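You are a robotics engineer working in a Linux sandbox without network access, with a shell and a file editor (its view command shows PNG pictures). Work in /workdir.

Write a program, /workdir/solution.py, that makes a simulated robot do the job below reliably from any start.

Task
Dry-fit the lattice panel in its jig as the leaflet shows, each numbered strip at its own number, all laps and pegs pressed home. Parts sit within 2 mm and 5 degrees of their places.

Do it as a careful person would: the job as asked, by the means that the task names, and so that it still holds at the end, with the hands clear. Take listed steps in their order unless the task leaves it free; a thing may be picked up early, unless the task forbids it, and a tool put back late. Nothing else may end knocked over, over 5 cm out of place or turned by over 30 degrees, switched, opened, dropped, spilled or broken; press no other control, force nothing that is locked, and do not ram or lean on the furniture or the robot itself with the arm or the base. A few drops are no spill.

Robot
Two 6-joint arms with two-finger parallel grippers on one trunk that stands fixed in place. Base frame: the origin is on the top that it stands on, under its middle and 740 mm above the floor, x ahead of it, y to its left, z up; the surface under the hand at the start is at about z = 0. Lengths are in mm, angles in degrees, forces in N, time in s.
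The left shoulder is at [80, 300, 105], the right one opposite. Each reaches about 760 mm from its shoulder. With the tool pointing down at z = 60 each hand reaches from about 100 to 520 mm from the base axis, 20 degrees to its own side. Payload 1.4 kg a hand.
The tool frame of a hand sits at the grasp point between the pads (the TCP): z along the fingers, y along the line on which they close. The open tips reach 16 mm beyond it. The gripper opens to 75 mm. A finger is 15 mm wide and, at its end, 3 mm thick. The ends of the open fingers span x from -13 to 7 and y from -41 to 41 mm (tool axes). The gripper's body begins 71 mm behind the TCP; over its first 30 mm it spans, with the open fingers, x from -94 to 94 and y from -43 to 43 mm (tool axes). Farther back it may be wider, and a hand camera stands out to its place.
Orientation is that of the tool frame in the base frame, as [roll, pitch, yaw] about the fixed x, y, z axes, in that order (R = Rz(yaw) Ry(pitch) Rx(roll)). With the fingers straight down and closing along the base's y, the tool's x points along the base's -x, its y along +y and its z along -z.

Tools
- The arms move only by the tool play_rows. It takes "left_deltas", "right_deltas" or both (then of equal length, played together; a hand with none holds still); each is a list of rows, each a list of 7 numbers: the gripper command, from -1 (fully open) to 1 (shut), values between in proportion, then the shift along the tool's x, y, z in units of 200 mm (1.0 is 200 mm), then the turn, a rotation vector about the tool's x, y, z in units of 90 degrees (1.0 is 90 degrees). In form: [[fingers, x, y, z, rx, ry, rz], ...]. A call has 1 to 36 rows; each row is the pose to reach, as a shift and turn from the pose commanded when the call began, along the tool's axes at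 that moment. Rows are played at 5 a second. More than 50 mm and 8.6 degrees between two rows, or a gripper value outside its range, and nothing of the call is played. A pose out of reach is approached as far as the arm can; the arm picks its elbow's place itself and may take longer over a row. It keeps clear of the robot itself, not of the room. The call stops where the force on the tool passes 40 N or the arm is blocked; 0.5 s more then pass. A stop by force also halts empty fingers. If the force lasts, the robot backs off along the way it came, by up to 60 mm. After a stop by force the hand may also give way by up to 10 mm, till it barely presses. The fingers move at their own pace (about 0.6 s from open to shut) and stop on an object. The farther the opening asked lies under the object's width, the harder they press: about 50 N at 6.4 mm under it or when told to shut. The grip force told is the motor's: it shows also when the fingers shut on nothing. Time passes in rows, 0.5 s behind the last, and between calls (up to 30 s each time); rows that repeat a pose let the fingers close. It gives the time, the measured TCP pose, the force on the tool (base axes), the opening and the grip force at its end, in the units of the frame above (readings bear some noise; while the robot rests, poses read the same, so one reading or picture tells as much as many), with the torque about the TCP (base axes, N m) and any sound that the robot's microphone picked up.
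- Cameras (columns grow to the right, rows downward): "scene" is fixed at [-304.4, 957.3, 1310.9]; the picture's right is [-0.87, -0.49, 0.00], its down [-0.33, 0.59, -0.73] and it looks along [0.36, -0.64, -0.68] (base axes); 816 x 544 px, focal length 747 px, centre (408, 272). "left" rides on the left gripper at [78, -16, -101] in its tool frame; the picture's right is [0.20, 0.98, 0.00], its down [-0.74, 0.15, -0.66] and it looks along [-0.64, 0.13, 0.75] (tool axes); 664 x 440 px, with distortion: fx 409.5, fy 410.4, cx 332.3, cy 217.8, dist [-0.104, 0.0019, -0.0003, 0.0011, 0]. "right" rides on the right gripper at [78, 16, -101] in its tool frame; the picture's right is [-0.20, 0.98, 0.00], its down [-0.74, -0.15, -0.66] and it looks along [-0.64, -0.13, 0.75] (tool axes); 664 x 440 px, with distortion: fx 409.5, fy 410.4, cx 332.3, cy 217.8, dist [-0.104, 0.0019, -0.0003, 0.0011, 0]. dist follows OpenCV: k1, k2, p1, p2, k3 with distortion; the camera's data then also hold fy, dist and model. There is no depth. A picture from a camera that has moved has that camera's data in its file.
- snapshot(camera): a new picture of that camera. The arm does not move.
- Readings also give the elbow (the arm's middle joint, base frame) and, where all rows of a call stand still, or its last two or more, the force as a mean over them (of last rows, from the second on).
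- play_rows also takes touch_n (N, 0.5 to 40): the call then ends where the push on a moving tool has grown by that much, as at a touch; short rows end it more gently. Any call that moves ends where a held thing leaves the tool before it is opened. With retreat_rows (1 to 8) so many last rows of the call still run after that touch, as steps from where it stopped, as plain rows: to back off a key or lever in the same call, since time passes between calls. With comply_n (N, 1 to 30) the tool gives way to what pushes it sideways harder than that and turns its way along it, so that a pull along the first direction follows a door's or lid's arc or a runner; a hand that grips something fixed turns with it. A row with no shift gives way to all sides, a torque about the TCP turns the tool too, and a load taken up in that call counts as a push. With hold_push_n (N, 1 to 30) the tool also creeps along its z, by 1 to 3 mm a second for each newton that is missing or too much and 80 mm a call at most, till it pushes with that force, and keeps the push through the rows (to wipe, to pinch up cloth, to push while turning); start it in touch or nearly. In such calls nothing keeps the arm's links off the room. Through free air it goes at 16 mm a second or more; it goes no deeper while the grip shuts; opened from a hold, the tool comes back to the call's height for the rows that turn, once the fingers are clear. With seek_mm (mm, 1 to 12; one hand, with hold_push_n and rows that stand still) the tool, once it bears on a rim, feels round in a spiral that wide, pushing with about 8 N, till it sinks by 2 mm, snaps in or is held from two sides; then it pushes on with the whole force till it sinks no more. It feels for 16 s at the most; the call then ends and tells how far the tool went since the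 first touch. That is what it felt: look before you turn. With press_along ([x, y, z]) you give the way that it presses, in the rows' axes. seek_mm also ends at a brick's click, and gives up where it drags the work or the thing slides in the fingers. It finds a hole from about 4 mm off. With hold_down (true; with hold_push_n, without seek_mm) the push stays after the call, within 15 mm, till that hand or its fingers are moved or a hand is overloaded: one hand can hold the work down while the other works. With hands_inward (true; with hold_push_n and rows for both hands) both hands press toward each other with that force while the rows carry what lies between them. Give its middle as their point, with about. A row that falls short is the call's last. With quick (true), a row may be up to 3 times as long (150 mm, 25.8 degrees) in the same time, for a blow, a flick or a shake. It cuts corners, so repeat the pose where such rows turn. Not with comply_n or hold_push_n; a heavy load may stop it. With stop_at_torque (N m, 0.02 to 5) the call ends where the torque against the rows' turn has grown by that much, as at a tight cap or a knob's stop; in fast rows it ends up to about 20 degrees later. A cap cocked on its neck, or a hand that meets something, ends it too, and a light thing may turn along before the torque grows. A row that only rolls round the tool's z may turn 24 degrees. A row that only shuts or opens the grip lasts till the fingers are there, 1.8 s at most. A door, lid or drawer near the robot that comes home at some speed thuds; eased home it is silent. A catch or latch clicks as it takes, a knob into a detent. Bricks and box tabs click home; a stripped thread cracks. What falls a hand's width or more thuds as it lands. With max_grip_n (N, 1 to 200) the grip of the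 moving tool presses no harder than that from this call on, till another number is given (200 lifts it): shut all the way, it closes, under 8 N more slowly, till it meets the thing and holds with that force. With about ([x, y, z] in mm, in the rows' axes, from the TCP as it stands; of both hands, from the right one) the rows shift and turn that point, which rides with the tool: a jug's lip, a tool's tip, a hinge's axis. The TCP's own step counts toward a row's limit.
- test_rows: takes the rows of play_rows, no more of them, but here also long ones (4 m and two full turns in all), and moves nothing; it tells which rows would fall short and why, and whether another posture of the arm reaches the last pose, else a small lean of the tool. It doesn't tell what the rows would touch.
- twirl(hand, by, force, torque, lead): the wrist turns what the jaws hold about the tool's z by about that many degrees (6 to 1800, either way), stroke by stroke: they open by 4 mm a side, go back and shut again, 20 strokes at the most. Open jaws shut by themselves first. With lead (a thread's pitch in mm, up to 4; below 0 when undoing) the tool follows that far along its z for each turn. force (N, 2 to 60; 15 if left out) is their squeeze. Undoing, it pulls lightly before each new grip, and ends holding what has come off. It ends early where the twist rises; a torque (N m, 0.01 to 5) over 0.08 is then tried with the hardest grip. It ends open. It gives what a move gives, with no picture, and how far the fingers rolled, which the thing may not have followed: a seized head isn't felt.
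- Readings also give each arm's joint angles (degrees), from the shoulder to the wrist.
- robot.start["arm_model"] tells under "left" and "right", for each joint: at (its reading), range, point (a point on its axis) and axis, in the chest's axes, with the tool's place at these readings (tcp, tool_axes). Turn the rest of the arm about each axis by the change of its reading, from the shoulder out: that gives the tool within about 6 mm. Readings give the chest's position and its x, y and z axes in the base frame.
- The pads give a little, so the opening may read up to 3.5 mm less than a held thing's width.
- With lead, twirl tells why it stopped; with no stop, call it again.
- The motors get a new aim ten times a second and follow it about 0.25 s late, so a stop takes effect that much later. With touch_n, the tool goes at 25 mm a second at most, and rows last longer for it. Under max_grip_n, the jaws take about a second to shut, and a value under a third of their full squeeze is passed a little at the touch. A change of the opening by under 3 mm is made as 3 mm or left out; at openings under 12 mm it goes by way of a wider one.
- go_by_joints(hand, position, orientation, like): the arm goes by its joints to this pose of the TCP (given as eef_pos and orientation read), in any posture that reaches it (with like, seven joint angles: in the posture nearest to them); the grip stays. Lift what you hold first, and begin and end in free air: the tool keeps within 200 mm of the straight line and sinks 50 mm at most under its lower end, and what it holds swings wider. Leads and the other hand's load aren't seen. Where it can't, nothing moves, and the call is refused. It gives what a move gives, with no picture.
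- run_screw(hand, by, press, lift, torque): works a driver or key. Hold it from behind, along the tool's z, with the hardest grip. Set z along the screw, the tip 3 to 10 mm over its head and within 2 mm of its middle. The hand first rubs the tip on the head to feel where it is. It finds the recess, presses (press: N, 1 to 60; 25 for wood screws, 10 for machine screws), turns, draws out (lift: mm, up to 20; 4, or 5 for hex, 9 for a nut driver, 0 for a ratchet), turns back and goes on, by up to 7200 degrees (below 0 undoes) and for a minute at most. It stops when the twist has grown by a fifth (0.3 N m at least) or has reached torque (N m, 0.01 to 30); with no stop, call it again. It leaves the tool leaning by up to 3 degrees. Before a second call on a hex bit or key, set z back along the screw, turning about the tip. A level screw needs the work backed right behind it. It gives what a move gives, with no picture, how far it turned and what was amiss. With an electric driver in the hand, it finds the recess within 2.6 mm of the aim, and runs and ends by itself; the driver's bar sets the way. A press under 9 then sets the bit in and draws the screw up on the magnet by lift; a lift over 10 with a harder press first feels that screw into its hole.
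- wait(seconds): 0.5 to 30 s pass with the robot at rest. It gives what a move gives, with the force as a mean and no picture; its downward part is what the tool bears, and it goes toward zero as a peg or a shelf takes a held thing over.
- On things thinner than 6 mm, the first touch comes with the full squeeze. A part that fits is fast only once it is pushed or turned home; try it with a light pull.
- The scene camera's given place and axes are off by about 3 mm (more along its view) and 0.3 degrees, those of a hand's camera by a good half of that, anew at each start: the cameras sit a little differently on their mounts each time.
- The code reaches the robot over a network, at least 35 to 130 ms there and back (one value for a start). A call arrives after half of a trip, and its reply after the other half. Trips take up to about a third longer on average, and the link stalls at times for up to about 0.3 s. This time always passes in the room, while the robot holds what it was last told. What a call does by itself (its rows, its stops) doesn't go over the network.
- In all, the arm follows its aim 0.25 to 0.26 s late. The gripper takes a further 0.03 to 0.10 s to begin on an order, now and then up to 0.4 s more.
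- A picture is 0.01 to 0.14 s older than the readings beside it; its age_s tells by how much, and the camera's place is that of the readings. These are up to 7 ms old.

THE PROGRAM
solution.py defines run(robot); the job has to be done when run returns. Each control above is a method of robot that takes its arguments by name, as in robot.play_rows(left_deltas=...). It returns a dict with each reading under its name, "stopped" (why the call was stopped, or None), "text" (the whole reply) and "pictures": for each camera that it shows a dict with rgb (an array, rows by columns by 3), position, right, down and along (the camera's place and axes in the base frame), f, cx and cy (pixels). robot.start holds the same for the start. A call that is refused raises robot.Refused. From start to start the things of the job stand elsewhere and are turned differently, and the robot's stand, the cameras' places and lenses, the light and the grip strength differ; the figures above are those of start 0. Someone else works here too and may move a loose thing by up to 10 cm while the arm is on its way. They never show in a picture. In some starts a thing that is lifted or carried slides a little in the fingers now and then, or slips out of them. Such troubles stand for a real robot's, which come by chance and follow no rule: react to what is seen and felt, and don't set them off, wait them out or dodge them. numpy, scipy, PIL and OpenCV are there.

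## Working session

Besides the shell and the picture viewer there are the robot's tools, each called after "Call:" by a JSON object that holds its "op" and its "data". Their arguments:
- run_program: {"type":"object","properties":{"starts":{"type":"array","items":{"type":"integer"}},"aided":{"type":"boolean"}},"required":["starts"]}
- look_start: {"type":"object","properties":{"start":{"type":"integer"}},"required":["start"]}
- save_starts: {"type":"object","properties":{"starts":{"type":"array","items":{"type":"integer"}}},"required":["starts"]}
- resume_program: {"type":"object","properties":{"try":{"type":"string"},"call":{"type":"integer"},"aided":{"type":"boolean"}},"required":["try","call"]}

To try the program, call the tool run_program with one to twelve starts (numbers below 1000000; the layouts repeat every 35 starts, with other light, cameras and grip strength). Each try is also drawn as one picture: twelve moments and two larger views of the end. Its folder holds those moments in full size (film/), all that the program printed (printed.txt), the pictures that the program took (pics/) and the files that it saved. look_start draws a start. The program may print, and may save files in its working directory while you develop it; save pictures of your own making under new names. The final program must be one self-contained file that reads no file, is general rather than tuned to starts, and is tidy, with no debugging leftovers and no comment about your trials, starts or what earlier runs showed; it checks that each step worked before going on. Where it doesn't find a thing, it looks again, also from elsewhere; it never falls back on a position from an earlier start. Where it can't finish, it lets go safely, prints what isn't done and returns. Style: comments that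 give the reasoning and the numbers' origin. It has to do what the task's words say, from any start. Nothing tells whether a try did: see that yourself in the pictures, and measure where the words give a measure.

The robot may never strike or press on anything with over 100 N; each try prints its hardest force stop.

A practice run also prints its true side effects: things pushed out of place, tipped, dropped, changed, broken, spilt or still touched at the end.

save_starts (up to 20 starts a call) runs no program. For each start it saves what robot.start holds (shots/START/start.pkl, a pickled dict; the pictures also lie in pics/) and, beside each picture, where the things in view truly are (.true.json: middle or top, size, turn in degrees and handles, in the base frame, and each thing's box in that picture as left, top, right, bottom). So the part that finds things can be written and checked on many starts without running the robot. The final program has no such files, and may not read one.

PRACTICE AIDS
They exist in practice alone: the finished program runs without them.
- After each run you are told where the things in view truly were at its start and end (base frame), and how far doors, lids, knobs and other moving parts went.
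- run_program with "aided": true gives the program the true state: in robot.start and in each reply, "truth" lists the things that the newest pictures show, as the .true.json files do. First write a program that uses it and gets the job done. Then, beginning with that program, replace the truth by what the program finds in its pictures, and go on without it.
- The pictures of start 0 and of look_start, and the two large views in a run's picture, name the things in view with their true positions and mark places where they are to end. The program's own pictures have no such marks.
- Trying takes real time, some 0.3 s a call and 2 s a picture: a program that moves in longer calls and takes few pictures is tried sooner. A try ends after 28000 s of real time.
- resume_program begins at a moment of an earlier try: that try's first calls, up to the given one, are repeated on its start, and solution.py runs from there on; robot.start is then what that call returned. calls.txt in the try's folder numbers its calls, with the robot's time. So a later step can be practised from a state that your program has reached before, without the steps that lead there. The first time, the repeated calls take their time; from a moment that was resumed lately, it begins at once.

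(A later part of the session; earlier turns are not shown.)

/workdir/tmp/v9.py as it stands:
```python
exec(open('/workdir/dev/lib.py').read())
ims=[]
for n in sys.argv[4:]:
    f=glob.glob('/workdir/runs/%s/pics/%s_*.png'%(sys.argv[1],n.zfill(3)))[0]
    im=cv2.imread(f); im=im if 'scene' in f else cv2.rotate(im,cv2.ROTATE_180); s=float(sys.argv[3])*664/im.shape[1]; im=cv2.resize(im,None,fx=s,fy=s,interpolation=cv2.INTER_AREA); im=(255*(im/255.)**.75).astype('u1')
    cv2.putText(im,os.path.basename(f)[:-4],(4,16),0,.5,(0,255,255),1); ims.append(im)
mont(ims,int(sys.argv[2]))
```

```bash
cd /workdir && cat src/f_planning.py; cat dev/dbg.py
```

```text
# ------------------------------------------------------------------------------------------------
# Planning: room for the arm, ways through it, places to look from, and grasps
# ------------------------------------------------------------------------------------------------

SWAY = np.array([1, 1, .8, .5, .5, .4])  # how much a degree of each joint moves things about


class Space:
    """The obstacles for one arm."""

    def __init__(self, arm, blocks):
        self.arm = arm
        frames, self.halves, self.radii = (np.array(a) for a in zip(*blocks))
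        self.frames = inv(frames)

    def distance(self, points):
        """From each point (N x 3) to the nearest obstacle."""
        nearest = np.full(len(points), 200.)
        low, high = points.min(0), points.max(0)
        middles = apply(self.frames, [(low + high) / 2])[:, 0]
        close = (norm(np.maximum(np.abs(middles) - self.halves, 0), axis=1) - self.radii
                 < norm(high - low) / 2 + 120)
        for frame, half, radius in zip(self.frames[close], self.halves[close], self.radii[close]):
            beyond = np.abs(points @ frame[:3, :3].T + frame[:3, 3]) - half
            deepest = np.maximum(np.maximum(beyond[:, 0], beyond[:, 1]), beyond[:, 2])
            outside = np.maximum(beyond, 0)
            away = np.sqrt(np.einsum('ij,ij->i', outside, outside)) + np.minimum(deepest, 0)
            nearest = np.minimum(nearest, away - radius)
        return nearest

    def clearance(self, q, opening, load=None):
        """The least gap around arm, hand and load (kind, pose in the tool), for stacked q."""
        true = self.arm.calibration.true_joints(q)
        frames = [self.arm.calibration.root @ T for T in links(true)]
        hand = hand_balls(self.arm.side, opening)
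        if load:
            hand = np.vstack([hand, part_balls(*load)])
        groups = [(frames[5], hand)] + [(frames[k], np.array(b)) for k, b in LINK_BALLS.items()]
        least = np.full(len(q), 200.)
        for frame, balls in groups:
            middles = apply(frame, balls[:, :3])
            gaps = self.distance(middles.reshape(-1, 3)).reshape(len(q), -1) - balls[:, 3]
            least = np.minimum(least, gaps.min(1))
        if load:
            least = np.minimum(least, own_room(true, part_balls(*load), (42, 48, 48)))
        # What the robot allows has a margin in it already.
        as_read, as_is = self.arm.allowance(np.stack([q, true]), opening)
        return np.minimum(least, 1.5 * np.minimum(as_read - 2, as_is + 3))

    def route(self, goal, opening, load, margin):
        """Waypoints from where the arm is to goal; None if no way is found."""
        ends = np.array([self.arm.plan, goal])
        end_tools, end_gaps = links(ends)[-1], self.clearance(ends, opening, load)
        if end_gaps[1] < 0:
            return None

        def walk(a, b):
            """The postures from a toward b as far as they have room, and whether that is all."""
            q = np.linspace(a, b, int(np.abs(b - a) @ SWAY / 2) + 3)
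            # The full margin can't be had at ends that lie close to something; it is built up.
            away = norm(links(q)[-1][:, None, :3, 3] - end_tools[:, :3, 3], axis=2)
            needed = np.minimum((np.minimum(end_gaps, margin) - 1 + .08 * away).min(1), margin)
            roomy = self.clearance(q, opening, load) >= needed
            return q[:max(roomy.argmin(), 1)] if not roomy.all() else q, roomy.all()

        def ways():
            """Straight, over the top, folded up, and along random trees grown from both ends."""
            yield list(ends)
            for height in (30, 60, 90, 120):
                yield [ends[0], *(raised(q, height) for q in ends), goal]
            yield [ends[0], *(folded(q) for q in ends), goal]
            trees = [[ends[0]]], [[goal]]
            for attempt in range(400):
                own, other = trees[attempt % 2], trees[1 - attempt % 2]
                branch = own[-1 - int(len(own) * RANDOM.random() ** 2)]
                q = branch[-1]
                lures = raised(q, 150), folded(q), other[0][0]
                aim = q + RANDOM.random() * (lures[RANDOM.integers(3)] - q) \
                    + RANDOM.normal(0, RANDOM.uniform(1, 10), 6) / SWAY ** 2
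                steps = walk(q, aim.clip(LOWEST + 3, HIGHEST - 3))[0]
                if len(steps) > 3:
                    own.append(branch + [steps[-2]])
                    nearest = min(other, key=lambda each: np.abs(each[-1] - steps[-2]) @ SWAY)
                    if walk(steps[-2], nearest[-1])[1]:
                        yield (own[-1] + nearest[::-1])[::1 - 2 * (attempt % 2)]

        for way in ways():
            if all(walk(a, b)[1] for a, b in zip(way, way[1:])):
                for k in list(range(len(way) - 2, 0, -1)):
                    if walk(way[k - 1], way[k + 1])[1]:
                        del way[k]
                return way[1:]
        return None


def raised(q, height):
    """The posture with the wrist so much higher, drawn in where the reach runs out."""
    tool = links(q)[-1]
    inward = -tool[:3, 3] * (1, 1, 0) / norm(tool[:2, 3])
    trials = joints(pose((0, 0, height) + np.arange(0, 200, 10)[:, None] * inward) @ tool)
    usable = trials[:, 2] > LOWEST[2] + 3
    return trials[usable.argmax()].clip(LOWEST + 3, HIGHEST - 3) if usable.any() else q


def folded(q):
    """The parked posture, swung and rolled like q."""
    return np.r_[q[0], PARKED[1:5], q[5]]


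def part_balls(kind, T):
    """Balls (x, y, z, radius) that fill a part."""
    kind, T = kind.upright, T @ kind.origin
    if kind is PEG:
        return np.c_[apply(T, [(0, 0, z) for z in np.linspace(4, 31, 5)]), np.full(5, 4.5)]
    xs = np.linspace(-1, 1, int(kind.length / 14)) * (kind.length / 2 - 6)
    ys, zs, radius = ((-8, 8), (8,), 9.5) if kind.width > kind.height else ((0,), (5, 13), 6)
    middles = list(itertools.product(xs, ys, zs))
    return np.c_[apply(T, middles), np.full(len(middles), radius)]


def viewpoints(arm, view, points, distances, opening, merit):
    """Postures that show some points, and how well: not hidden, near, from a direction of merit."""
    count = 5000
    targets = points[RANDOM.choice(len(points), count)].astype(float)
    targets[::2] = points.mean(0)
    root = arm.calibration.root
    swing = np.degrees(np.arctan2(*(targets[:, :2] - root[:2, 3]).T[::-1]))
    tools = (turn(Z, swing + RANDOM.uniform(-150, 150, count))
             @ turn(X, RANDOM.normal(0, 15, count))
             @ DOWN @ turn(Y, RANDOM.uniform(-35, 35, count)))
    cameras = tools @ arm.calibration.mount
    rays = np.c_[RANDOM.uniform(-.5, .5, count), RANDOM.uniform(-.4, 0, count), np.ones(count)]
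    rays *= RANDOM.uniform(*distances, count)[:, None] / norm(rays, axis=1, keepdims=True)
    cameras[:, :3, 3] = targets - (cameras[:, :3, :3] @ rays[..., None])[..., 0]
    q = arm.solve(cameras @ inv(arm.calibration.mount))
    keep = np.flatnonzero(leeway(q) > 5)[:500]
    q, cameras = q[keep], cameras[keep]

    local = apply(inv(cameras), points)
    xy = local[..., :2] / np.maximum(local[..., 2:], 1)
    step = 8
    rays = view.grid(step)
    hand = [(gripper_shape(opening + 4), up(inv(arm.calibration.mount), 1000))]
    hidden = (cast(shift(z=1000), hand, rays.reshape(-1, 2))[3] == 0).reshape(rays.shape[:2])
    column, row = np.moveaxis((view.pixel(xy) / step).round().astype(int), -1, 0)
    seen = view.inside(xy, 20) & ~hidden[row.clip(0, len(hidden) - 1),
                                         column.clip(0, hidden.shape[1] - 1)]
    distance = norm(local, axis=2)
    sights = (cameras[:, None, :3, 3] - points) / distance[..., None]
    return q, (seen * merit(sights) * (1.2 * distances[1] / distance).clip(0, 1) ** 3).mean(1)


def grasps(kind):
    """Tool poses on an upright part, and what speaks against each.

    The fingers close across the part. They may lean along it: leaning outward adds reach.
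    """
    tools, costs = [], []
    depths = (kind.depth, 5.5) if kind in (CROSS, LONG) else (kind.depth,)
    for hold, lean, flip, depth in itertools.product(kind.holds, range(-30, 41, 10), kind.flips,
                                                     depths):
        tool = turn(Z, flip) @ DOWN @ turn(Y, -lean)
        tips = apply(tool, [(-6, 0, TIP), (5.5, 0, TIP)])
        # The middle of the pads' contact with the part goes to the hold.
        contact = tips[:, 0].mean() + tool[0, 2] / tool[2, 2] * depth / 2
        tools.append(shift(hold - contact, 0, kind.height - depth - tips[:, 2].min()) @ tool)
        costs.append((lean / 20) ** 2 + (hold / 40) ** 2 + 1.5 * (kind.depth - depth))
    return np.array(tools), np.array(costs)


HOVER = 32  # lifts a part out of any rack or notch with 15 mm to spare


def strain(arm, tools):
    """What speaks against working at these tool poses; inf if they are out of reach."""
    q = arm.solve(np.stack([tools, up(tools, HOVER + 4)]))
    room = leeway(q).min(0)
    return np.where(room > 3, 12 / np.maximum(room, 3), np.inf), q[0]




# ---- dev only ----
import pickle, time, traceback, io, glob, os
np.set_printoptions(precision=2, suppress=True, linewidth=200)
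class Spy:
    def __init__(s, robot): s.r=robot; s.start=robot.start; s.Refused=robot.Refused; s.n=0; s.pics=0; s.truth=None; s.clock=0; s.rows=[]
    def __getattr__(s, name):
        def call(**kw):
            s.n+=1; rep=getattr(s.r,name)(**kw); s.last=rep; s.clock=rep.get('clock',s.clock)
            CALLS.append((s.n,name,kw,{k:v for k,v in rep.items() if k not in ('pictures','text','truth')}))
            if name=='snapshot': s.pics+=1; s.truth=rep.get('truth')
            odd=[l for l in rep['text'].split('\n') if l.strip() and not l.startswith(('left_','right_','chest','clock','left j','right j'))]
            if name!='snapshot' and (rep.get('stopped') or any(w in rep['text'] for w in ('out of reach','sound','heard','click','thud')) or 'seek_mm' in kw): print('  !',s.n,odd)
            return rep
        return call
SPY=[None]; CALLS=[]; PLAYS=[]
_play=Arm.play
def play(self,aims):
    try: _play(self,aims)
    finally: PLAYS.append(dict(n=SPY[0].n,side=self.side,aims=np.array(aims),q=self.q,plan=self.plan,force=self.force,joints=np.array(SPY[0].last[self.side+'_joint angles']),pos=np.array(SPY[0].last[self.side+'_eef_pos']),load=bool(self.load)))
Arm.play=play
def trace(*a):
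    flush()
    if TRACE: print('   ',SPY[0].n,*[round(float(x),2) if isinstance(x,(float,np.floating)) else x for x in a])
TRACE=True
LOOKS=[]
_Fit=Fit
class Fit(_Fit):
    last=None
    def __init__(s,*a): super().__init__(*a); Fit.last=s
_look=Workshop.look
def look(self,arm):
    v=_look(self,arm); f=Fit.last
    if VERBOSE or (f.count>50 and not v.anchored): print('    %d look'%self.robot.n,arm.side,f.x,round(f.share,2),f.count)
    LOOKS.append(dict(n=self.robot.n,side=arm.side,camera=v.camera,q=arm.q,aim=arm.aim,heading=arm.heading,gap=arm.gap,anchored=v.anchored,info=f.information,mount=arm.calibration.mount,load=arm.load and (arm.load[0].kind.name,arm.load[1]),grey=v.grey,
        parts=[(STANCES.index(p.kind),p.pose,p.fitted) for p in self.parts],truth=self.robot.truth,base=self.base))
    return v
Workshop.look=look
VERBOSE=False
def listing(w):
    for p in w.parts: print('  ',p.kind.name,None if p.pose is None else untwist(p.pose),p.number or '','fitted' if p.fitted else '')
def dump(): pickle.dump(LOOKS,open('looks.pkl','wb')); pickle.dump((CALLS,PLAYS),open('calls.pkl','wb'))
# checkpoints
def _cls(): return {c.__name__:c for c in globals().values() if isinstance(c,type) and c.__module__==Part.__module__}
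def save(w):
    names=_cls()
    class P(pickle.Pickler):
        def persistent_id(s,o):
            if isinstance(o,Kind): return ('kind',STANCES.index(o))
            if isinstance(o,Shape) and any(o is k.shape for k in KINDS): return ('shape',[k.shape for k in KINDS].index(o))
            if isinstance(o,np.ndarray) and any(o is T for _,T in STOCK): return ('slot',[o is T for _,T in STOCK].index(True))
            if isinstance(o,Spy): return ('robot',)
            if isinstance(o,type) and o.__name__ in names: return ('class',o.__name__)
    keep={}
    for k,v in w.views.items():
        keep[k]=dict(v.__dict__)
        for a in ('rgb','ycc','hue'): v.__dict__.pop(a,None)
        v.hand=[]
    b=w.__dict__.pop('begin',None)
    with open('ck_%d.pkl'%w.robot.n,'wb') as f: P(f).dump(w)
    for k,v in w.views.items(): v.__dict__.update(keep[k])
def load(robot,run,n):
    names=_cls(); spy=Spy(robot); spy.n=n; SPY[0]=spy
    class U(pickle.Unpickler):
        def persistent_load(s,p): return (STANCES[p[1]] if isinstance(p[1],int) else {k.name:k for k in KINDS}[p[1]]) if p[0]=='kind' else KINDS[p[1]].shape if p[0]=='shape' else STOCK[p[1]][1] if p[0]=='slot' else spy if p[0]=='robot' else names[p[1]]
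    return U(open(sorted(glob.glob('/workdir/runs/%s*/ck_%d.pkl'%(run,n)))[0],'rb')).load()
def fresh(robot,cls):
    SPY[0]=Spy(robot); return cls(SPY[0])
```

```bash
cd /workdir && cat src/d_arm.py
```

```text
# ------------------------------------------------------------------------------------------------
# An arm's build: the joint axes of robot.start['arm_model'], the gripper as pictures show it
# ------------------------------------------------------------------------------------------------

SIDES = {'left': 1, 'right': -1}
UPPER_ARM, FOREARM, WRIST = 264, (-60, 245), 74
DOWN = turn(Y, 180)                     # tool axes with the fingers pointing down
TOOL = shift(-44, 0, -166.3) @ DOWN     # the TCP lies 44 mm beside the roll axis
TIP = 16                                # from the TCP to the fingertips
# Where the hand cameras are told to sit, in the tool's axes.
MOUNTS = {'left': twist([78.4, -15.8, -101.5, -34.354, -27.971, 74.70]),
          'right': twist([78.4, 15.9, -101.5, -29.514, -36.2475, 96.824])}
# The joints' ranges; the elbow is straight at 14 degrees, and is kept well bent.
LOWEST, HIGHEST = np.array([-148, -88, 26, -88, -88, -118]), np.array([148, 118, 175, 88, 88, 118])


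def links(q):
    """The frames behind the six joints, seen from the arm's root; the last one is the tool's."""
    q = np.moveaxis(q, -1, 0)
    return list(itertools.accumulate(
        [turn(Z, q[0]), shift(20) @ turn(Y, q[1]), shift(z=UPPER_ARM) @ turn(Y, q[2]),
         shift(FOREARM[0], 0, FOREARM[1]) @ turn(Y, q[3] - 180), shift(z=-WRIST) @ turn(X, q[4]),
         turn(Z, q[5]) @ TOOL], np.matmul))


def joints(tool):
    """The joint angles for a tool pose seen from the root, elbow up; NaN where out of reach."""
    flange = tool @ inv(TOOL)
    x, y, z = np.moveaxis(flange[..., :3, 3], -1, 0)
    swing = np.arctan2(y, x)
    M = turn(Z, -np.degrees(swing)) @ flange
    pitch = np.arctan2(M[..., 0, 2], M[..., 2, 2])
    out, high = np.hypot(x, y) - 20 + WRIST * np.sin(pitch), z + WRIST * np.cos(pitch)
    forearm = np.hypot(*FOREARM)
    cosine = (out ** 2 + high ** 2 - UPPER_ARM ** 2 - forearm ** 2) / (2 * UPPER_ARM * forearm)
    bend = np.arccos(np.where(np.abs(cosine) <= 1, cosine, np.nan))
    shoulder = np.arctan2(out, high) - np.arctan2(forearm * np.sin(bend),
                                                  UPPER_ARM + forearm * cosine)
    elbow = bend + np.arctan2(-FOREARM[0], FOREARM[1])
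    return np.degrees(np.stack([swing, shoulder, elbow, pitch + np.pi - shoulder - elbow,
                                np.arcsin(-M[..., 1, 2].clip(-1, 1)),
                                np.arctan2(M[..., 1, 0], M[..., 1, 1])], -1))


def leeway(q):
    """Degrees to the nearest joint limit."""
    return np.nan_to_num(np.minimum(q - LOWEST, HIGHEST - q).min(-1), nan=-99)


def torques(frames, point, force):
    """What a force at a point does to each joint (N m), all seen from the arm's root."""
    axes = np.stack([T[..., :3, axis] for T, axis in zip(frames, (Z, Y, Y, Y, X))]
                    + [-frames[5][..., :3, Z]], -2)
    pivots = np.stack([T[..., :3, 3] for T in frames[:5] + frames[4:5]], -2)
    return (np.cross(point[..., None, :] - pivots, force) * axes).sum(-1) / 1000


def own_weight(q):
    """The joint torques of the arm's own weight. Rough masses do, as only their trend is used."""
    frames = links(q)
    _, shoulder, elbow, wrist, yaw, tool = (T[..., :3, 3] for T in frames)
    masses = ((1, (shoulder + elbow) / 2, 1.4), (2, (elbow + wrist) / 2, 1), (3, yaw, .4),
              (5, .36 * tool + .64 * yaw, .9))
    return sum(torques(frames, point, (0, 0, -9.81 * kg)) * (np.arange(6) <= last)
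               for last, point, kg in masses)


# A finger by its cross-sections: tool z, x of its back edge, thickness. Its front is at x = 5.5.
FINGER = np.array([(16, -6, 2.7), (-10, -22, 8.5), (-35, -48, 19), (-62, -94, 30)])


def gripper_shape(opening):
    """What the gripper hides in its own camera's picture, with 2 mm to spare."""
    shape = Shape()
    for side in (-1, 1):
        rings = [[(x, side * (opening / 2 + y), z + 2) for x in (back - 2, 7.5)
                  for y in (-2, thickness + 2)] for z, back, thickness in FINGER]
        for lower, upper in zip(rings, rings[1:]):
            shape.hull(lower + upper, BLACK)
        shape.hull([(x, side * y, z) for x in (-94, 7.5) for z in (-52, -80)
                    for y in (opening / 2 - 2, opening / 2 + 29)], BLACK)
    shape.hull([(x, y - opening / 2, z) for x in (-3, 7) for y in (-28, 38) for z in (-61, -75)],
               BLACK)
    shape.hull([(x, y, z) for x in (0, 5) for y in (-70, 70) for z in (-68, -90)], BLACK)
    return shape


def finger_balls(opening):
    """Balls (x, y, z, radius) that fill the fingers, in the tool's axes."""
    balls = []
    for z in (14.6, 11, 6.5, 1, -6, -14, -24, -37, -54):
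        back, thickness = (np.interp(-z, -FINGER[:, 0], FINGER[:, k]) for k in (1, 2))
        radius = thickness / 2
        balls += [(x, sign * (opening / 2 + radius), z, radius) for sign in (-1, 1)
                  for x in np.linspace(back + radius, 5.5 - radius, 4)]
    return np.array(balls)


def hand_balls(side, opening):
    """The same for the whole hand with its camera; the bulky bits get some room."""
    balls = [(x, y, -77, 19) for x in (-80, -44, -8) for y in (-32, 0, 32)]
    balls += [(-44, 0, z, 38) for z in (-110, -145)]
    balls += [(x, -SIDES[side] * 16, -115, radius) for x, radius in ((20, 16), (50, 23), (87, 25))]
    return np.vstack([finger_balls(opening), balls])


def own_room(q, balls, radii=(36, 40, 35)):
    """The gap from balls that ride on the tool to the arm's own foot, shoulder and upper arm."""
    frames, gaps = links(q), []
    for link, zs, radius in zip((0, 1, 1), ((-105, 0), (0, 0), (0, UPPER_ARM)), radii):
        local = apply(inv(frames[link]) @ frames[5], balls[:, :3])
        local[..., 2] -= local[..., 2].clip(*zs)
        gaps.append((norm(local, axis=-1) - balls[:, 3]).min(-1) - radius)
    return np.min(gaps, 0)


# Balls that fill the arm, for each link of links() in its own axes, with 5 mm to spare.
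LINK_BALLS = {1: [(0, 0, z, 45) for z in (70, 135, 200)] + [(0, 0, 264, 62)],
              2: [(-55, 0, 35, 55), (-60, 0, 105, 43), (-60, 0, 175, 40), (-60, 0, 245, 45)],
              3: [(0, 0, -WRIST, 42), (85, 0, -WRIST, 46)]}
# What else the robot keeps its hands off, in the base frame, as test_rows shows it: the mast, and a
# box around each arm's foot and plate.
KEEP_OUT = [capsule((0, 0, 0), (0, 0, 24), 48), capsule((0, 0, 24), (0, 0, 86), 30),
            *(block((34, 86), (y - 101, y + 101), (0, 52)) for y in (-300, 300))]
# Folded up and back, the arm is clear of the bench, of the walls and of the other arm's work.
PARKED = np.array([20, -45, 100, 84, 0, 0])


class Calibration:
    """Where the tool truly is for given readings, learnt from pictures of the jig.

    The unknowns, six of each, with what is usual for these arms: the pose of the root, the
    joints' zero errors, their bending under load (degrees per N m), their play (degrees to either
    side), and the pose of the camera on its mount.
    """

    USUAL = np.array([0] * 12 + [0, .04, 0, .75, .8, 0] + [.13, .04, .03, .05, .06, .03] + [0] * 6)
    SPREAD = np.array([8, 8, 5, .7, .7, .7, 1.5, 1, 1, 2.5, 3, 3, 0, .04, .06, .3, .3, 0,
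                       .06, .03, .03, .03, .03, .03, 1.2, 1.2, 1.2, .17, .17, .17])
    SCATTER = np.array([.3, .3, .3, .06, .06, .06])  # what this model leaves unexplained

    def __init__(self, root, mount):
        self.nominal_root, self.nominal_mount = root, mount
        self.z = np.zeros(len(self.USUAL))  # the unknowns, in units of their spread
        self.covariance = np.eye(len(self.z))
        self.sightings = []

    def unknowns(self, z=None):
        return np.split(self.USUAL + self.SPREAD * (self.z if z is None else z), 5, -1)

    @property
    def root(self):
        return self.nominal_root @ twist(self.unknowns()[0])

    @property
    def mount(self):
        return self.nominal_mount @ twist(self.unknowns()[4])

    def true_joints(self, q, heading=0, z=None):
        _, zero, bending, play, _ = self.unknowns(z)
        return q + zero + bending * own_weight(q) - play * heading

    def readings(self, true, heading=0):
        q = 2 * true - self.true_joints(true, heading)
        return q + true - self.true_joints(q, heading)

    def tool(self, q, heading=0):
        return self.root @ links(self.true_joints(q, heading))[-1]

    def camera(self, q, heading, z):
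        root, *_, mount = self.unknowns(z)
        return (self.nominal_root @ twist(root) @ links(self.true_joints(q, heading, z))[-1]
                @ self.nominal_mount @ twist(mount))

    def slopes(self, q, heading):
        """The camera's poses for stacked readings, and their twists for each unknown."""
        step = 1e-3
        trials = self.z + np.vstack([0 * self.z, step * np.eye(len(self.z))])
        cameras = self.camera(q[:, None], heading[:, None], trials)
        twists = untwist(inv(cameras[:, :1]) @ cameras[:, 1:])
        return cameras[:, 0], twists.swapaxes(1, 2) / step

    def expect(self, q, heading):
        """The camera's pose, and the covariance of a twist about it."""
        (camera,), (J,) = self.slopes(q[None], heading[None])
        return camera, J @ self.covariance @ J.T + variances(*2 * self.SCATTER)

    def learn(self, q, heading, camera, information):
        """Adds a measured camera pose. Those taken near the newest one count most."""
        self.sightings.append((q, heading, camera, np.linalg.inv(information + 1e-6 * np.eye(6))))
        qs, headings, cameras, covariances = (np.array(a) for a in zip(*self.sightings))
        distance = np.tanh(norm(qs - q, axis=1) / 30)
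        firmness = np.linalg.inv(covariances + variances(*self.SCATTER)
                                 * (1 + 8 * distance[:, None, None]))
        for count in range(4):
            expected, J = self.slopes(qs, headings)
            misses = untwist(inv(expected) @ cameras)
            # A sighting that stays four deviations off counts half: it may be a false fit.
            surprise = np.einsum('ni,nij,nj->n', misses, firmness, misses) * (count > 0)
            weighted = J.swapaxes(1, 2) @ firmness / (1 + surprise / 16)[:, None, None]
            self.covariance = np.linalg.inv((weighted @ J).sum(0) + np.eye(len(self.z)))
            self.z = self.z + self.covariance @ ((weighted @ misses[..., None]).sum(0)[:, 0]
                                                 - self.z)


class Trouble(Exception):
    """A step didn't go as planned; the caller looks again and makes a new plan."""


class Arm:
    """Moves one arm along paths of joint readings. Poses given to it are true world poses."""

    FRICTION = np.array([.18, .55, .35, .22, .22, .25])  # degrees by which the joints trail
    STIFFNESS = np.radians([80, 80, 80, 10, 10, 10])  # N m per degree of that trailing

    def __init__(self, robot, side):
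        self.robot, self.side = robot, side
        self.root = shift(60, 300 * SIDES[side], 105)  # in the base frame
        self.calibration = self.load = None
        self.heading = np.zeros(6)  # which way each joint last moved, -1 to 1
        self.opening = 75
        self.read(robot.start)
        self.plan = self.aim = self.q  # where the joints should be, and what they are told
        self.adrift = True             # the pose that the robot counts rows from isn't known

    def read(self, reply):
        axes = Rotation.from_euler('xyz', reply[self.side + '_orientation'], degrees=True)
        self.q = joints(inv(self.root) @ pose(reply[self.side + '_eef_pos'], axes.as_matrix()))
        self.gap, self.posture = reply[self.side + '_opening'], reply[self.side + '_joint angles']
        self.force = np.array(reply[self.side + '_contact_force'])  # dev

    @property
    def tool(self):
        return self.calibration.tool(self.q, self.heading)

    @property
    def planned(self):
        return self.calibration.tool(self.plan, self.heading)

    def solve(self, tools, heading=0):
        true = joints(inv(self.calibration.root) @ tools)
        return self.calibration.readings(true, heading)

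    def allowance(self, q, opening):
        """How much nearer to itself the robot lets the hand come, give or take 6 mm."""
        balls = np.vstack([hand_balls(self.side, opening)[-14:],
                           finger_balls(opening) + (0, 0, 0, 8)])  # it is wary of the fingers
        middles = apply(self.root @ links(q)[-1], balls[:, :3])
        gaps = Space(None, KEEP_OUT).distance(middles.reshape(-1, 3)).reshape(middles.shape[:-1])
        return np.minimum(own_room(q, balls), (gaps - balls[:, 3]).min(-1))

    def rows(self, aims):
        """The arguments of play_rows for some joint aims."""
        steps = untwist(inv(links(self.aim)[-1]) @ links(aims)[-1])
        grip = np.full(len(aims), 1 - self.opening / 37.5)
        return {self.side + '_deltas': np.c_[grip, steps[:, :3] / 200, steps[:, 3:] / 90].tolist()}

    def permits(self, aims):
        """Whether the robot would follow some aims. It is asked only where that is in doubt."""
        return (self.allowance(aims, self.gap).min() > 20 and leeway(aims).min() > 1
                or 'fall short' not in self.robot.test_rows(**self.rows(aims))['text'])

    def anchor(self):
        """Rows count from the commanded pose; go_by_joints is the way to set that outright."""
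        tool = self.root @ links(self.plan)[-1]
        angles = Rotation.from_matrix(tool[:3, :3]).as_euler('xyz', degrees=True)
        try:
            self.read(self.robot.go_by_joints(hand=self.side, position=tool[:3, 3].tolist(),
                                              orientation=angles.tolist(), like=self.posture))
        except self.robot.Refused:
            return
        self.aim, self.adrift = self.plan, False

    def play(self, aims):
        """Sends joint aims as rows, five a second, with more in between where steps are long."""
        tools = links(np.array([self.aim, *aims]))[-1]
        steps = untwist(inv(tools[:-1]) @ tools[1:])
        counts = np.maximum(norm(steps[:, :3], axis=1) / 46, norm(steps[:, 3:], axis=1) / 8) + 1
        aims = np.vstack([np.linspace(a, b, int(count) + 1)[1:]
                          for a, b, count in zip([self.aim, *aims], aims, counts)])
        for start in range(0, len(aims), 36):
            batch, before = aims[start:start + 36], self.q
            try:
                reply = self.robot.play_rows(**self.rows(batch))
            except self.robot.Refused as refusal:
                self.plan = self.aim
                raise Trouble(f'the {self.side} arm refused a move: {refusal}')
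            self.read(reply)
            # A joint turns back only once its aim has crossed the band of friction.
            follower = before
            for aim in batch:
                moved = follower.clip(aim - self.FRICTION, aim + self.FRICTION) - follower
                follower, self.heading = follower + moved, (self.heading + moved / .15).clip(-1, 1)
            self.aim = batch[-1]
            if reply['stopped'] or 'out of reach' in reply['text']:
                self.plan = self.aim = self.q
                self.adrift = True
                raise Trouble(reply['stopped'] or f'the {self.side} arm fell short of its aim')
            if self.load and not self.holds(self.load[0].kind):
                self.plan = self.aim
                raise Trouble(f'the {self.load[0].kind.name} has slipped out of the fingers')

    def follow(self, path):
        """Plays a path with each aim a little ahead of its joint, to make up for the friction."""
        lead = (self.aim - self.plan - self.bearing(self.plan)).clip(-self.FRICTION, self.FRICTION)
        aims = []
        for step in np.diff([self.plan, *path], axis=0):
            lead = (lead + step / .08 * self.FRICTION).clip(-self.FRICTION, self.FRICTION)
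            aims.append(lead)
        self.plan = path[-1]
        self.play(path + np.array(aims) + self.bearing(path))

    def bearing(self, q):
        """How far the aims have to lie beyond the joints to carry the load."""
        if not self.load:
            return 0
        part, seat = self.load
        frames = links(q)
        return torques(frames, (frames[-1] @ seat)[..., :3, 3], (0, 0, part.kind.weight)) \
            / self.STIFFNESS

    def sweep(self, waypoints):
        """Goes through waypoints by the joints, easing in and out so that no corner is cut."""
        path = []
        for a, b in zip([self.plan, *waypoints], waypoints):
            tools = links(np.linspace(a, b, 11))[-1]
            steps = untwist(inv(tools[:-1]) @ tools[1:])
            # Rows may be 50 mm and 8.6 degrees apart; the easing is 1.5 times as fast mid-way.
            rows = 15 * max(norm(steps[:, :3], axis=1).max() / 42,
                            norm(steps[:, 3:], axis=1).max() / 7.2)
            t = np.linspace(0, 1, int(rows) + 3)[1:, None]
            path += list(a + (b - a) * t * t * (3 - 2 * t))
        self.follow(np.array(path + path[-1:]))

    def line(self, target, step=8):
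        """The readings along a straight line of the tool, so many mm apart at the most."""
        start = self.planned
        way = untwist(inv(start) @ target)
        count = int(max(norm(way[:3]) / step, norm(way[3:]) / step * 3)) + 1
        path = self.solve(start @ twist(way * np.arange(1, count + 1)[:, None] / count),
                          self.heading)
        if leeway(path).min() < 0:
            raise Trouble(f'the {self.side} arm does not reach that far')
        return path

    def move(self, target, step=8):
        path = self.line(target, step)
        self.follow(np.vstack([path, path[-1]]))

    def descend(self, tool, heights):
        """Comes down over a pose in stages, each making up for half of what the last one missed.

        That leaves about 0.6 mm of error. Returns the pose to aim at in place of tool.
        """
        trim = np.zeros(6)
        for height in heights:
            self.move(up(tool, height) @ twist(trim), step=3)
            trim = (trim - untwist(inv(up(tool, height)) @ self.tool) / 2).clip(-3, 3)
        return tool @ twist(trim)

    def exert(self, T, loads, target=None):
        """Pushes at T, by rows of forces and a torque about its z.

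        The tool meanwhile stays as planned, or goes on to a target nearby.
        """
        frames = links(self.calibration.true_joints(self.plan))
        T = inv(self.calibration.root) @ T
        units = [torques(frames, T[:3, 3], T[:3, axis]) for axis in (X, Y, Z)]
        units.append(torques(frames, T[:3, 3] + 1000 * T[:3, X], T[:3, Y]) - units[Y])
        end = self.plan if target is None else self.line(target)[-1]
        path, self.plan = np.linspace(self.plan, end, len(loads)), end
        # The aims lie centimetres beside the tool. Where they would come too close to the robot,
        # first the sideways push is cut back, and then the rest.
        shares = (np.linspace(2, 0, 13)[:, None, None] - (1, 1, 0, 0)).clip(0, 1)
        trials = path + self.bearing(end) + shares * loads @ np.array(units) / self.STIFFNESS
        room = np.minimum(self.allowance(trials, self.gap), 4 * leeway(trials))
        for margin in (-6, -2, 2, 6, 12, np.inf):
            allowed = room > margin
            allowed[-1] = True
            aims = trials[allowed.argmax(0), np.arange(len(loads))]
            if self.permits(aims):
                break
        self.play(aims)

    def relax(self):
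        """Takes all push off the joints."""
        self.plan = self.q
        if self.adrift:
            self.anchor()
        self.play([self.q] * 2)

    def grip(self, opening):
        """Moves the fingers. Aims that lead would let the arm creep on as they shake it."""
        self.opening, self.plan = opening, self.q
        self.play([self.q] * 3)

    def holds(self, kind):
        return -3.6 < self.gap - kind.width < 2  # the pads give by up to 3.5 mm

    def offset(self, T):
        """Where the held part is, as a twist from T."""
        return untwist(inv(T) @ self.tool @ self.load[1])
```

```bash
cd /workdir && OMP_NUM_THREADS=1 python3 tmp/v9.py 042_start123 3 .7 823 849 855 860 863 869 872 877 880 883 888 894 898 905 908
```

```text
(no output)
```

View /workdir/tmp/a.png

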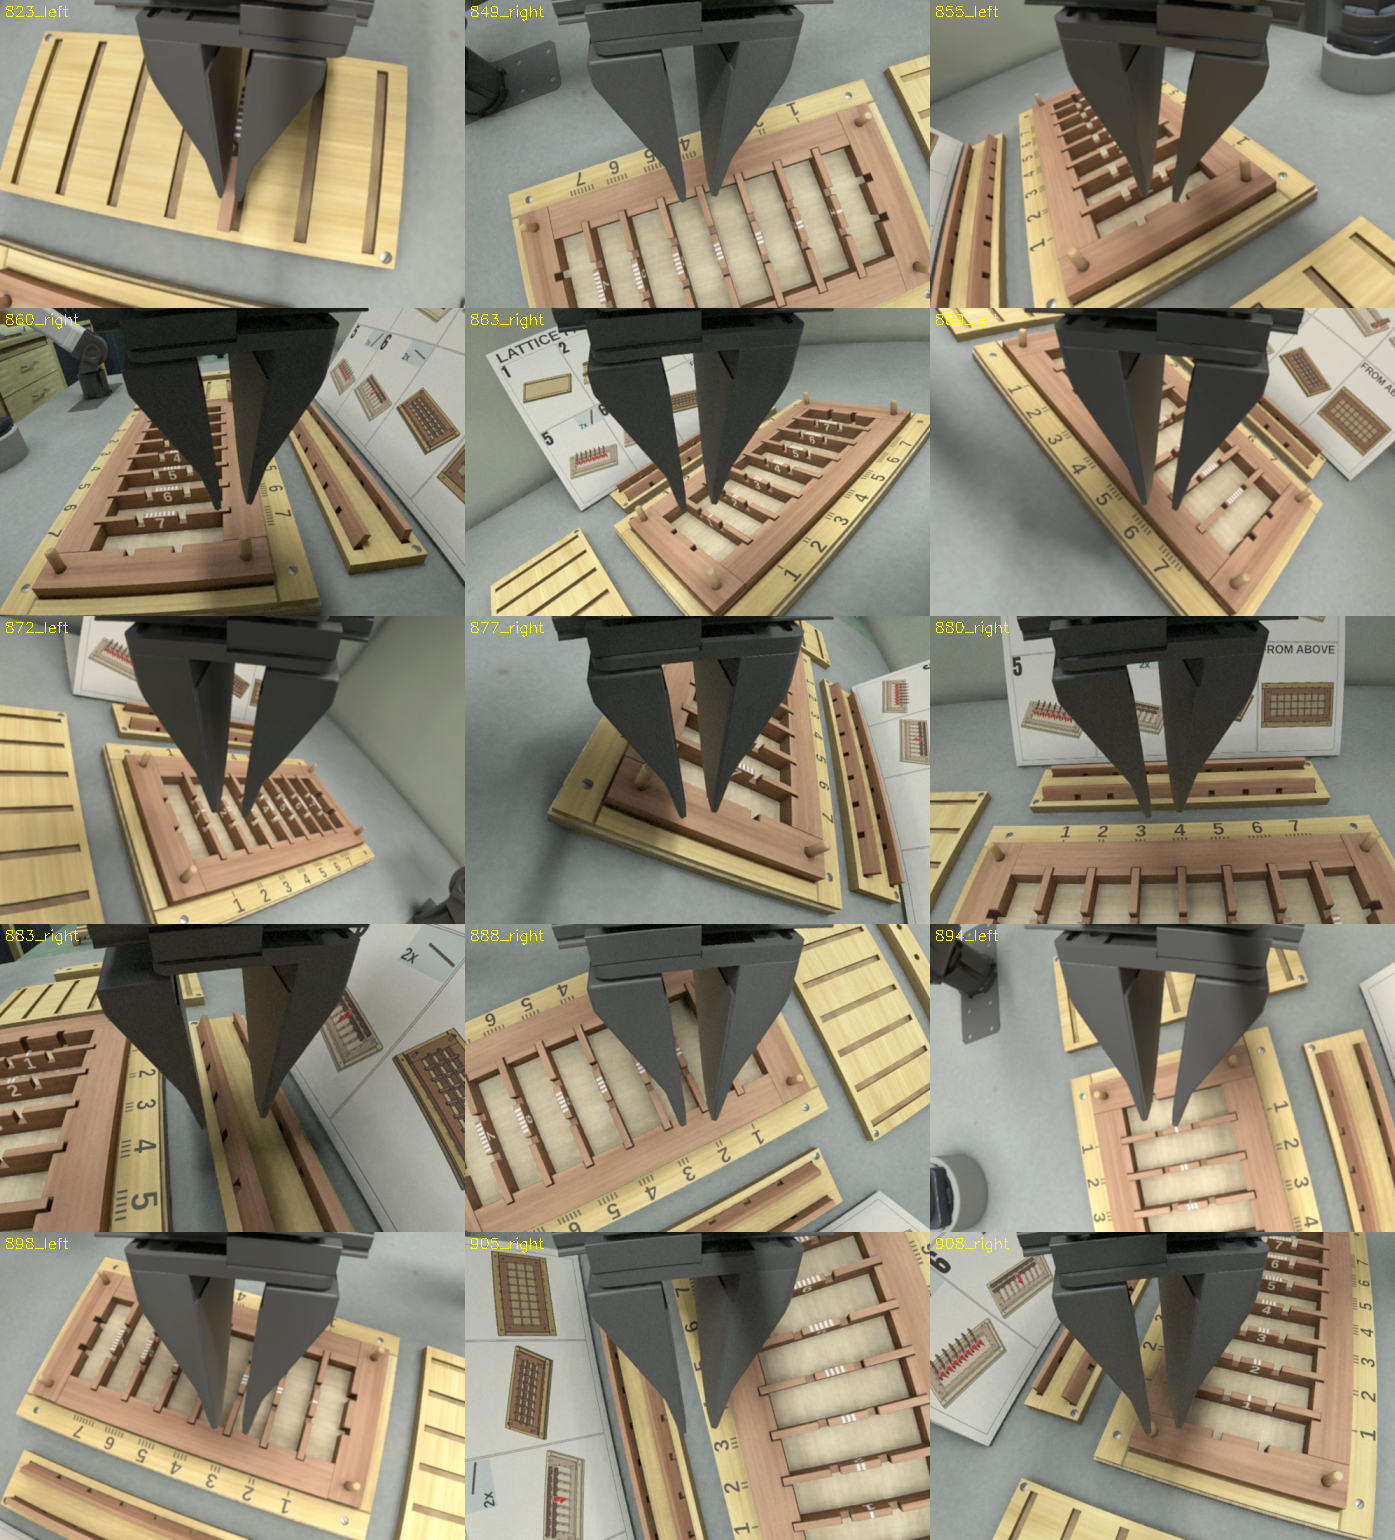

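```bash
cd /workdir && OMP_NUM_THREADS=1 python3 tmp/v9.py 042_start112 3 .7 274 282 288 291 309 316 380 388 395 398 456 463 470 481 492
```

```text
(no output)
```

View /workdir/tmp/a.png

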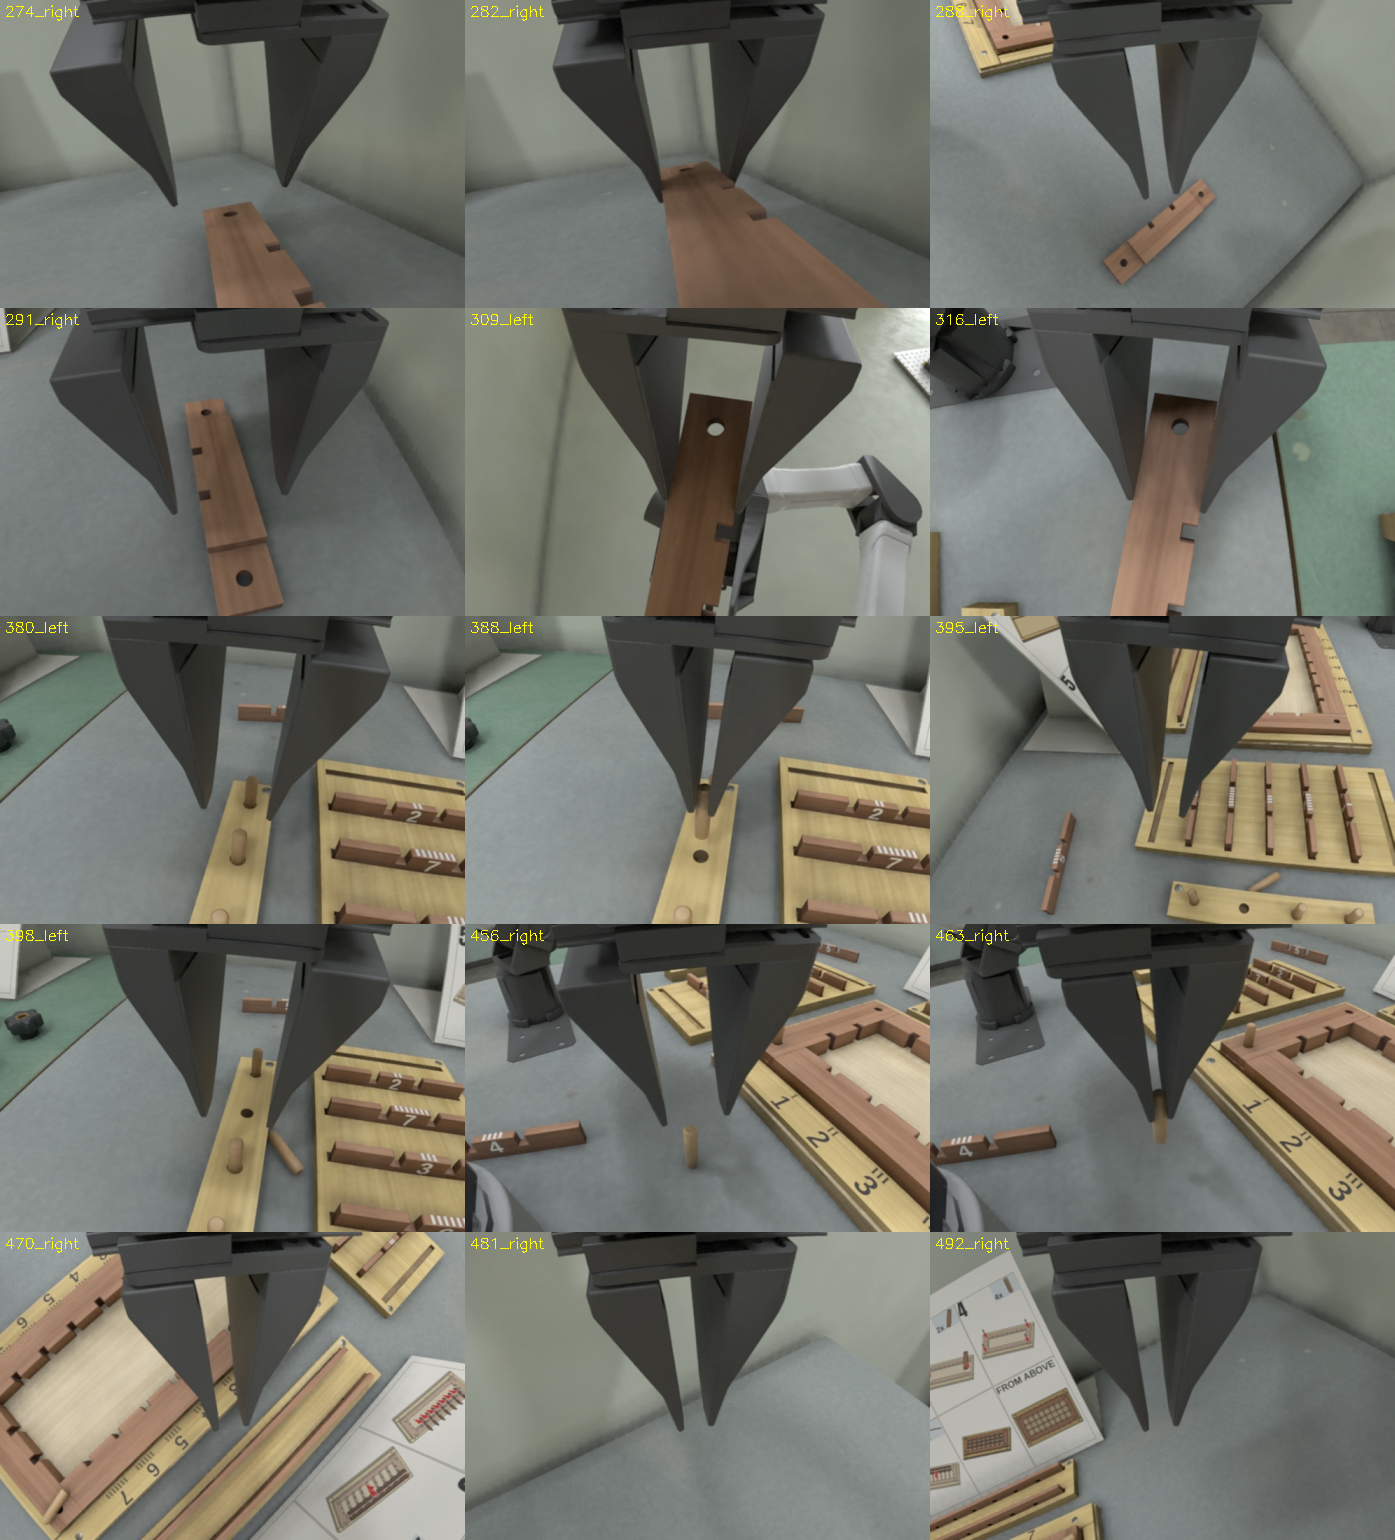

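```bash
cd /workdir
ls dev; cat dev/lib.py | head -60; cat dev/mock.py | head -70
```

```text
base.py
boot.py
build.sh
cal0.py
dbg.py
e1.py
e2.py
e3.py
e4.py
ed.py
final.sh
fing.py
geo0.py
geo1.py
geo2.py
geo3.py
kin0.py
lib.py
lint.py
mock.py
mont.py
ovl.py
pegs.py
rect.py
stat.py
tilt.py
tri.py
vis0.py
x1.py
x10.py
x2.py
x3.py
x4.py
x5.py
x6.py
x7.py
x8.py
x9.py
xlib.py
import glob, pickle, json, sys, time, os
for _f in sorted(glob.glob('/workdir/src/[a-z]_*.py')): exec(compile(open(_f).read(),_f,'exec'))
np.set_printoptions(precision=2, suppress=True, linewidth=200)
JIG=pickle.load(open('/workdir/tmp/jig.pkl','rb'))
def draw(view,fits,scale=2,rot=True):
    im=cv2.resize(view.rgb[...,::-1].astype('u1'),None,fx=scale,fy=scale,interpolation=cv2.INTER_CUBIC)
    for f in fits:
        if not f.count: continue
        for p,w in zip(view.pixel(f.edges.xy),f.weights):
            cv2.circle(im,tuple(np.rint(((p+.5)*scale-.5)*16).astype(int)),18,(0,255,0) if w>.4 else (0,200,255) if w>.1 else (255,0,255),-1,cv2.LINE_AA,4)
    return cv2.rotate(im,cv2.ROTATE_180) if rot else im
def mont(ims,cols,out='/workdir/tmp/a.png'):
    h=max(i.shape[0] for i in ims); w=max(i.shape[1] for i in ims)
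    ims=[cv2.copyMakeBorder(i,0,h-i.shape[0],0,w-i.shape[1],0) for i in ims]
    while len(ims)%cols: ims.append(np.zeros_like(ims[0]))
    cv2.imwrite(out,np.vstack([np.hstack(ims[i:i+cols]) for i in range(0,len(ims),cols)]))
def load_run(d):
    """looks with their views"""
    d=sorted(glob.glob('/workdir/runs/%s*'%d))[0]
    L=pickle.load(open(d+'/looks.pkl','rb'))
    fs=[f for f in sorted(glob.glob(d+'/pics/*.png'),key=lambda f:int(os.path.basename(f).split('_')[0])) if 'scene' not in f and not os.path.basename(f).startswith('000')]
    fs=fs[len(fs)-len(L):] if len(fs)>len(L) else fs
    for l,f in zip(L,fs): l['file']=f
    return L
KIND={k.name:k for k in KINDS}
def view_of(l):
    p=json.load(open(l['file'][:-3]+'json')); p['rgb']=cv2.imread(l['file'])[...,::-1].copy()
    v=View(p); v.camera=l['camera']; v.grey=l['grey']
    hand=[(gripper_shape(l['gap']),pose())]
    if l['load']: hand.append((KIND[l['load'][0]].shape,l['load'][1]))
    v.hand=[(s,v.camera@inv(l['mount'])@T) for s,T in hand]
    return v
exec(open('/workdir/dev/lib.py').read())
def trace(*a): pass
NAMES={'frame stile':STILE,'frame rail':RAIL,'corner peg':PEG,'numbered cross strip':CROSS,'long notched strip':LONG}
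class Fake:
    Refused=KeyError
    def __init__(s,n): s.start=pickle.load(open('/workdir/shots/%d/start.pkl'%n,'rb'))
def mock(n,seed=None):
    w=Builder(Fake(n)); w.base=inv(shift(*JIG[n]))
    w.views={name: View(p) for name,p in w.robot.start['pictures'].items()}
    rs=np.random.default_rng(seed)
    for a in w.arms:
        a.calibration=Calibration(w.base@a.root,MOUNTS[a.side]); a.calibration.sightings=[(np.zeros(6),)]*3
        if seed is not None: a.calibration.z=rs.normal(size=30)*.8
        a.q=a.plan=a.aim=w.parking(a); a.adrift=False
        def play(aims,a=a): a.q=a.aim=a.plan; a.gap=a.load[0].kind.width if a.load else a.opening
        a.play=play
    seen=[]
    for f in glob.glob('/workdir/shots/%d/pics/*.true.json'%n):
        for t in json.load(open(f))['things']:
            k=(t['name'],tuple(t['centre']),t['yaw'])
            if t['name'] in NAMES and k not in seen: seen.append(k)
    for name,c,yaw in seen:
        kind=NAMES[name]; T=w.base@shift(c[0],c[1],round(c[2]-kind.height/2))@turn(Z,yaw)
        for slot in SLOTS.get(kind,[]):
            if norm(slot[:3,3]-T[:3,3])<5: T=slot
        w.missing(kind)[0].pose=T
    for kind,slots in SLOTS.items():
        for slot in slots:
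            if w.missing(kind) and not w.taken(slot): w.missing(kind)[0].pose=slot
    for k,p in zip(rs.permutation(7),[p for p in w.parts if p.kind is CROSS]): p.tallies[k]=1
    for step in STEPS[:2]:
        for p,T in zip(w.missing(step.kind),step.places.values()): p.pose=T; p.fitted=True
    def drag(part):
        way=w.plan_shove(part)
        if way:
            arm,held,pull=way; w.travel(arm,arm.solve(up(part.pose@held,HOVER)),0); part.pose=part.pose@pose(pull); print('shove',untwist(held),pull)
        return bool(way)
    w.shove=drag
    w.search=lambda x: True; w.read_numbers=lambda: None
    return w
def play_out(w,log):
    for _ in range(60):
        step=next((s for s in STEPS if w.open_places(s)),None)
        if step is None: return True
        try:
            parts=w.candidates(step); move=w.next_move(step,parts)
            if not move:
                if not any(np.isinf(w.grasp_costs(p,p.pose).min()) and w.shove(p) for p in parts): raise Trouble('no '+step.kind.name)
                log.append('DRAG'); continue
            part,goal,arm,grasp,target=move
            kind=part.kind
            c0,(tool,),(op,)=w.ways_to_hold(arm,part,part.pose,GRASPS[kind][0][[grasp]])
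            held=inv(part.pose)@tool
            w.travel(arm,arm.solve(up(tool,HOVER)),op)
            arm.load=part,inv(held); part.pose=None; arm.gap=kind.width
            (c1,),(tool,),_=w.ways_to_hold(arm,part,up(target,2.5),held[None])
            w.travel(arm,arm.solve(up(tool,HOVER-2.5)))
            part.pose=up(tool,-2.5)@inv(held); arm.load=None; part.fitted=target is goal; arm.opening=kind.width+9
            c=c0[0]+c1+GRASPS[kind][1][grasp]
            if target is not goal: log.append('%s:stop'%kind.name[:4])
            if c>9: log.append('%s:%.0f'%(kind.name[:4],c))
            w.setbacks=0
        except Trouble as t:
            log.append('!!'+str(t)); w.setbacks+=1
            for a in w.arms:
                if a.load: a.load[0].pose=a.planned@a.load[1]; a.load[0].pose[2,3]-=HOVER; a.load=None
            if w.setbacks>1:
                for p in w.parts:
                    if p.kind is step.kind and not p.fitted:
                        log.append('at %s'%untwist(inv(w.base)@p.pose)[[0,1,5]].round())
```

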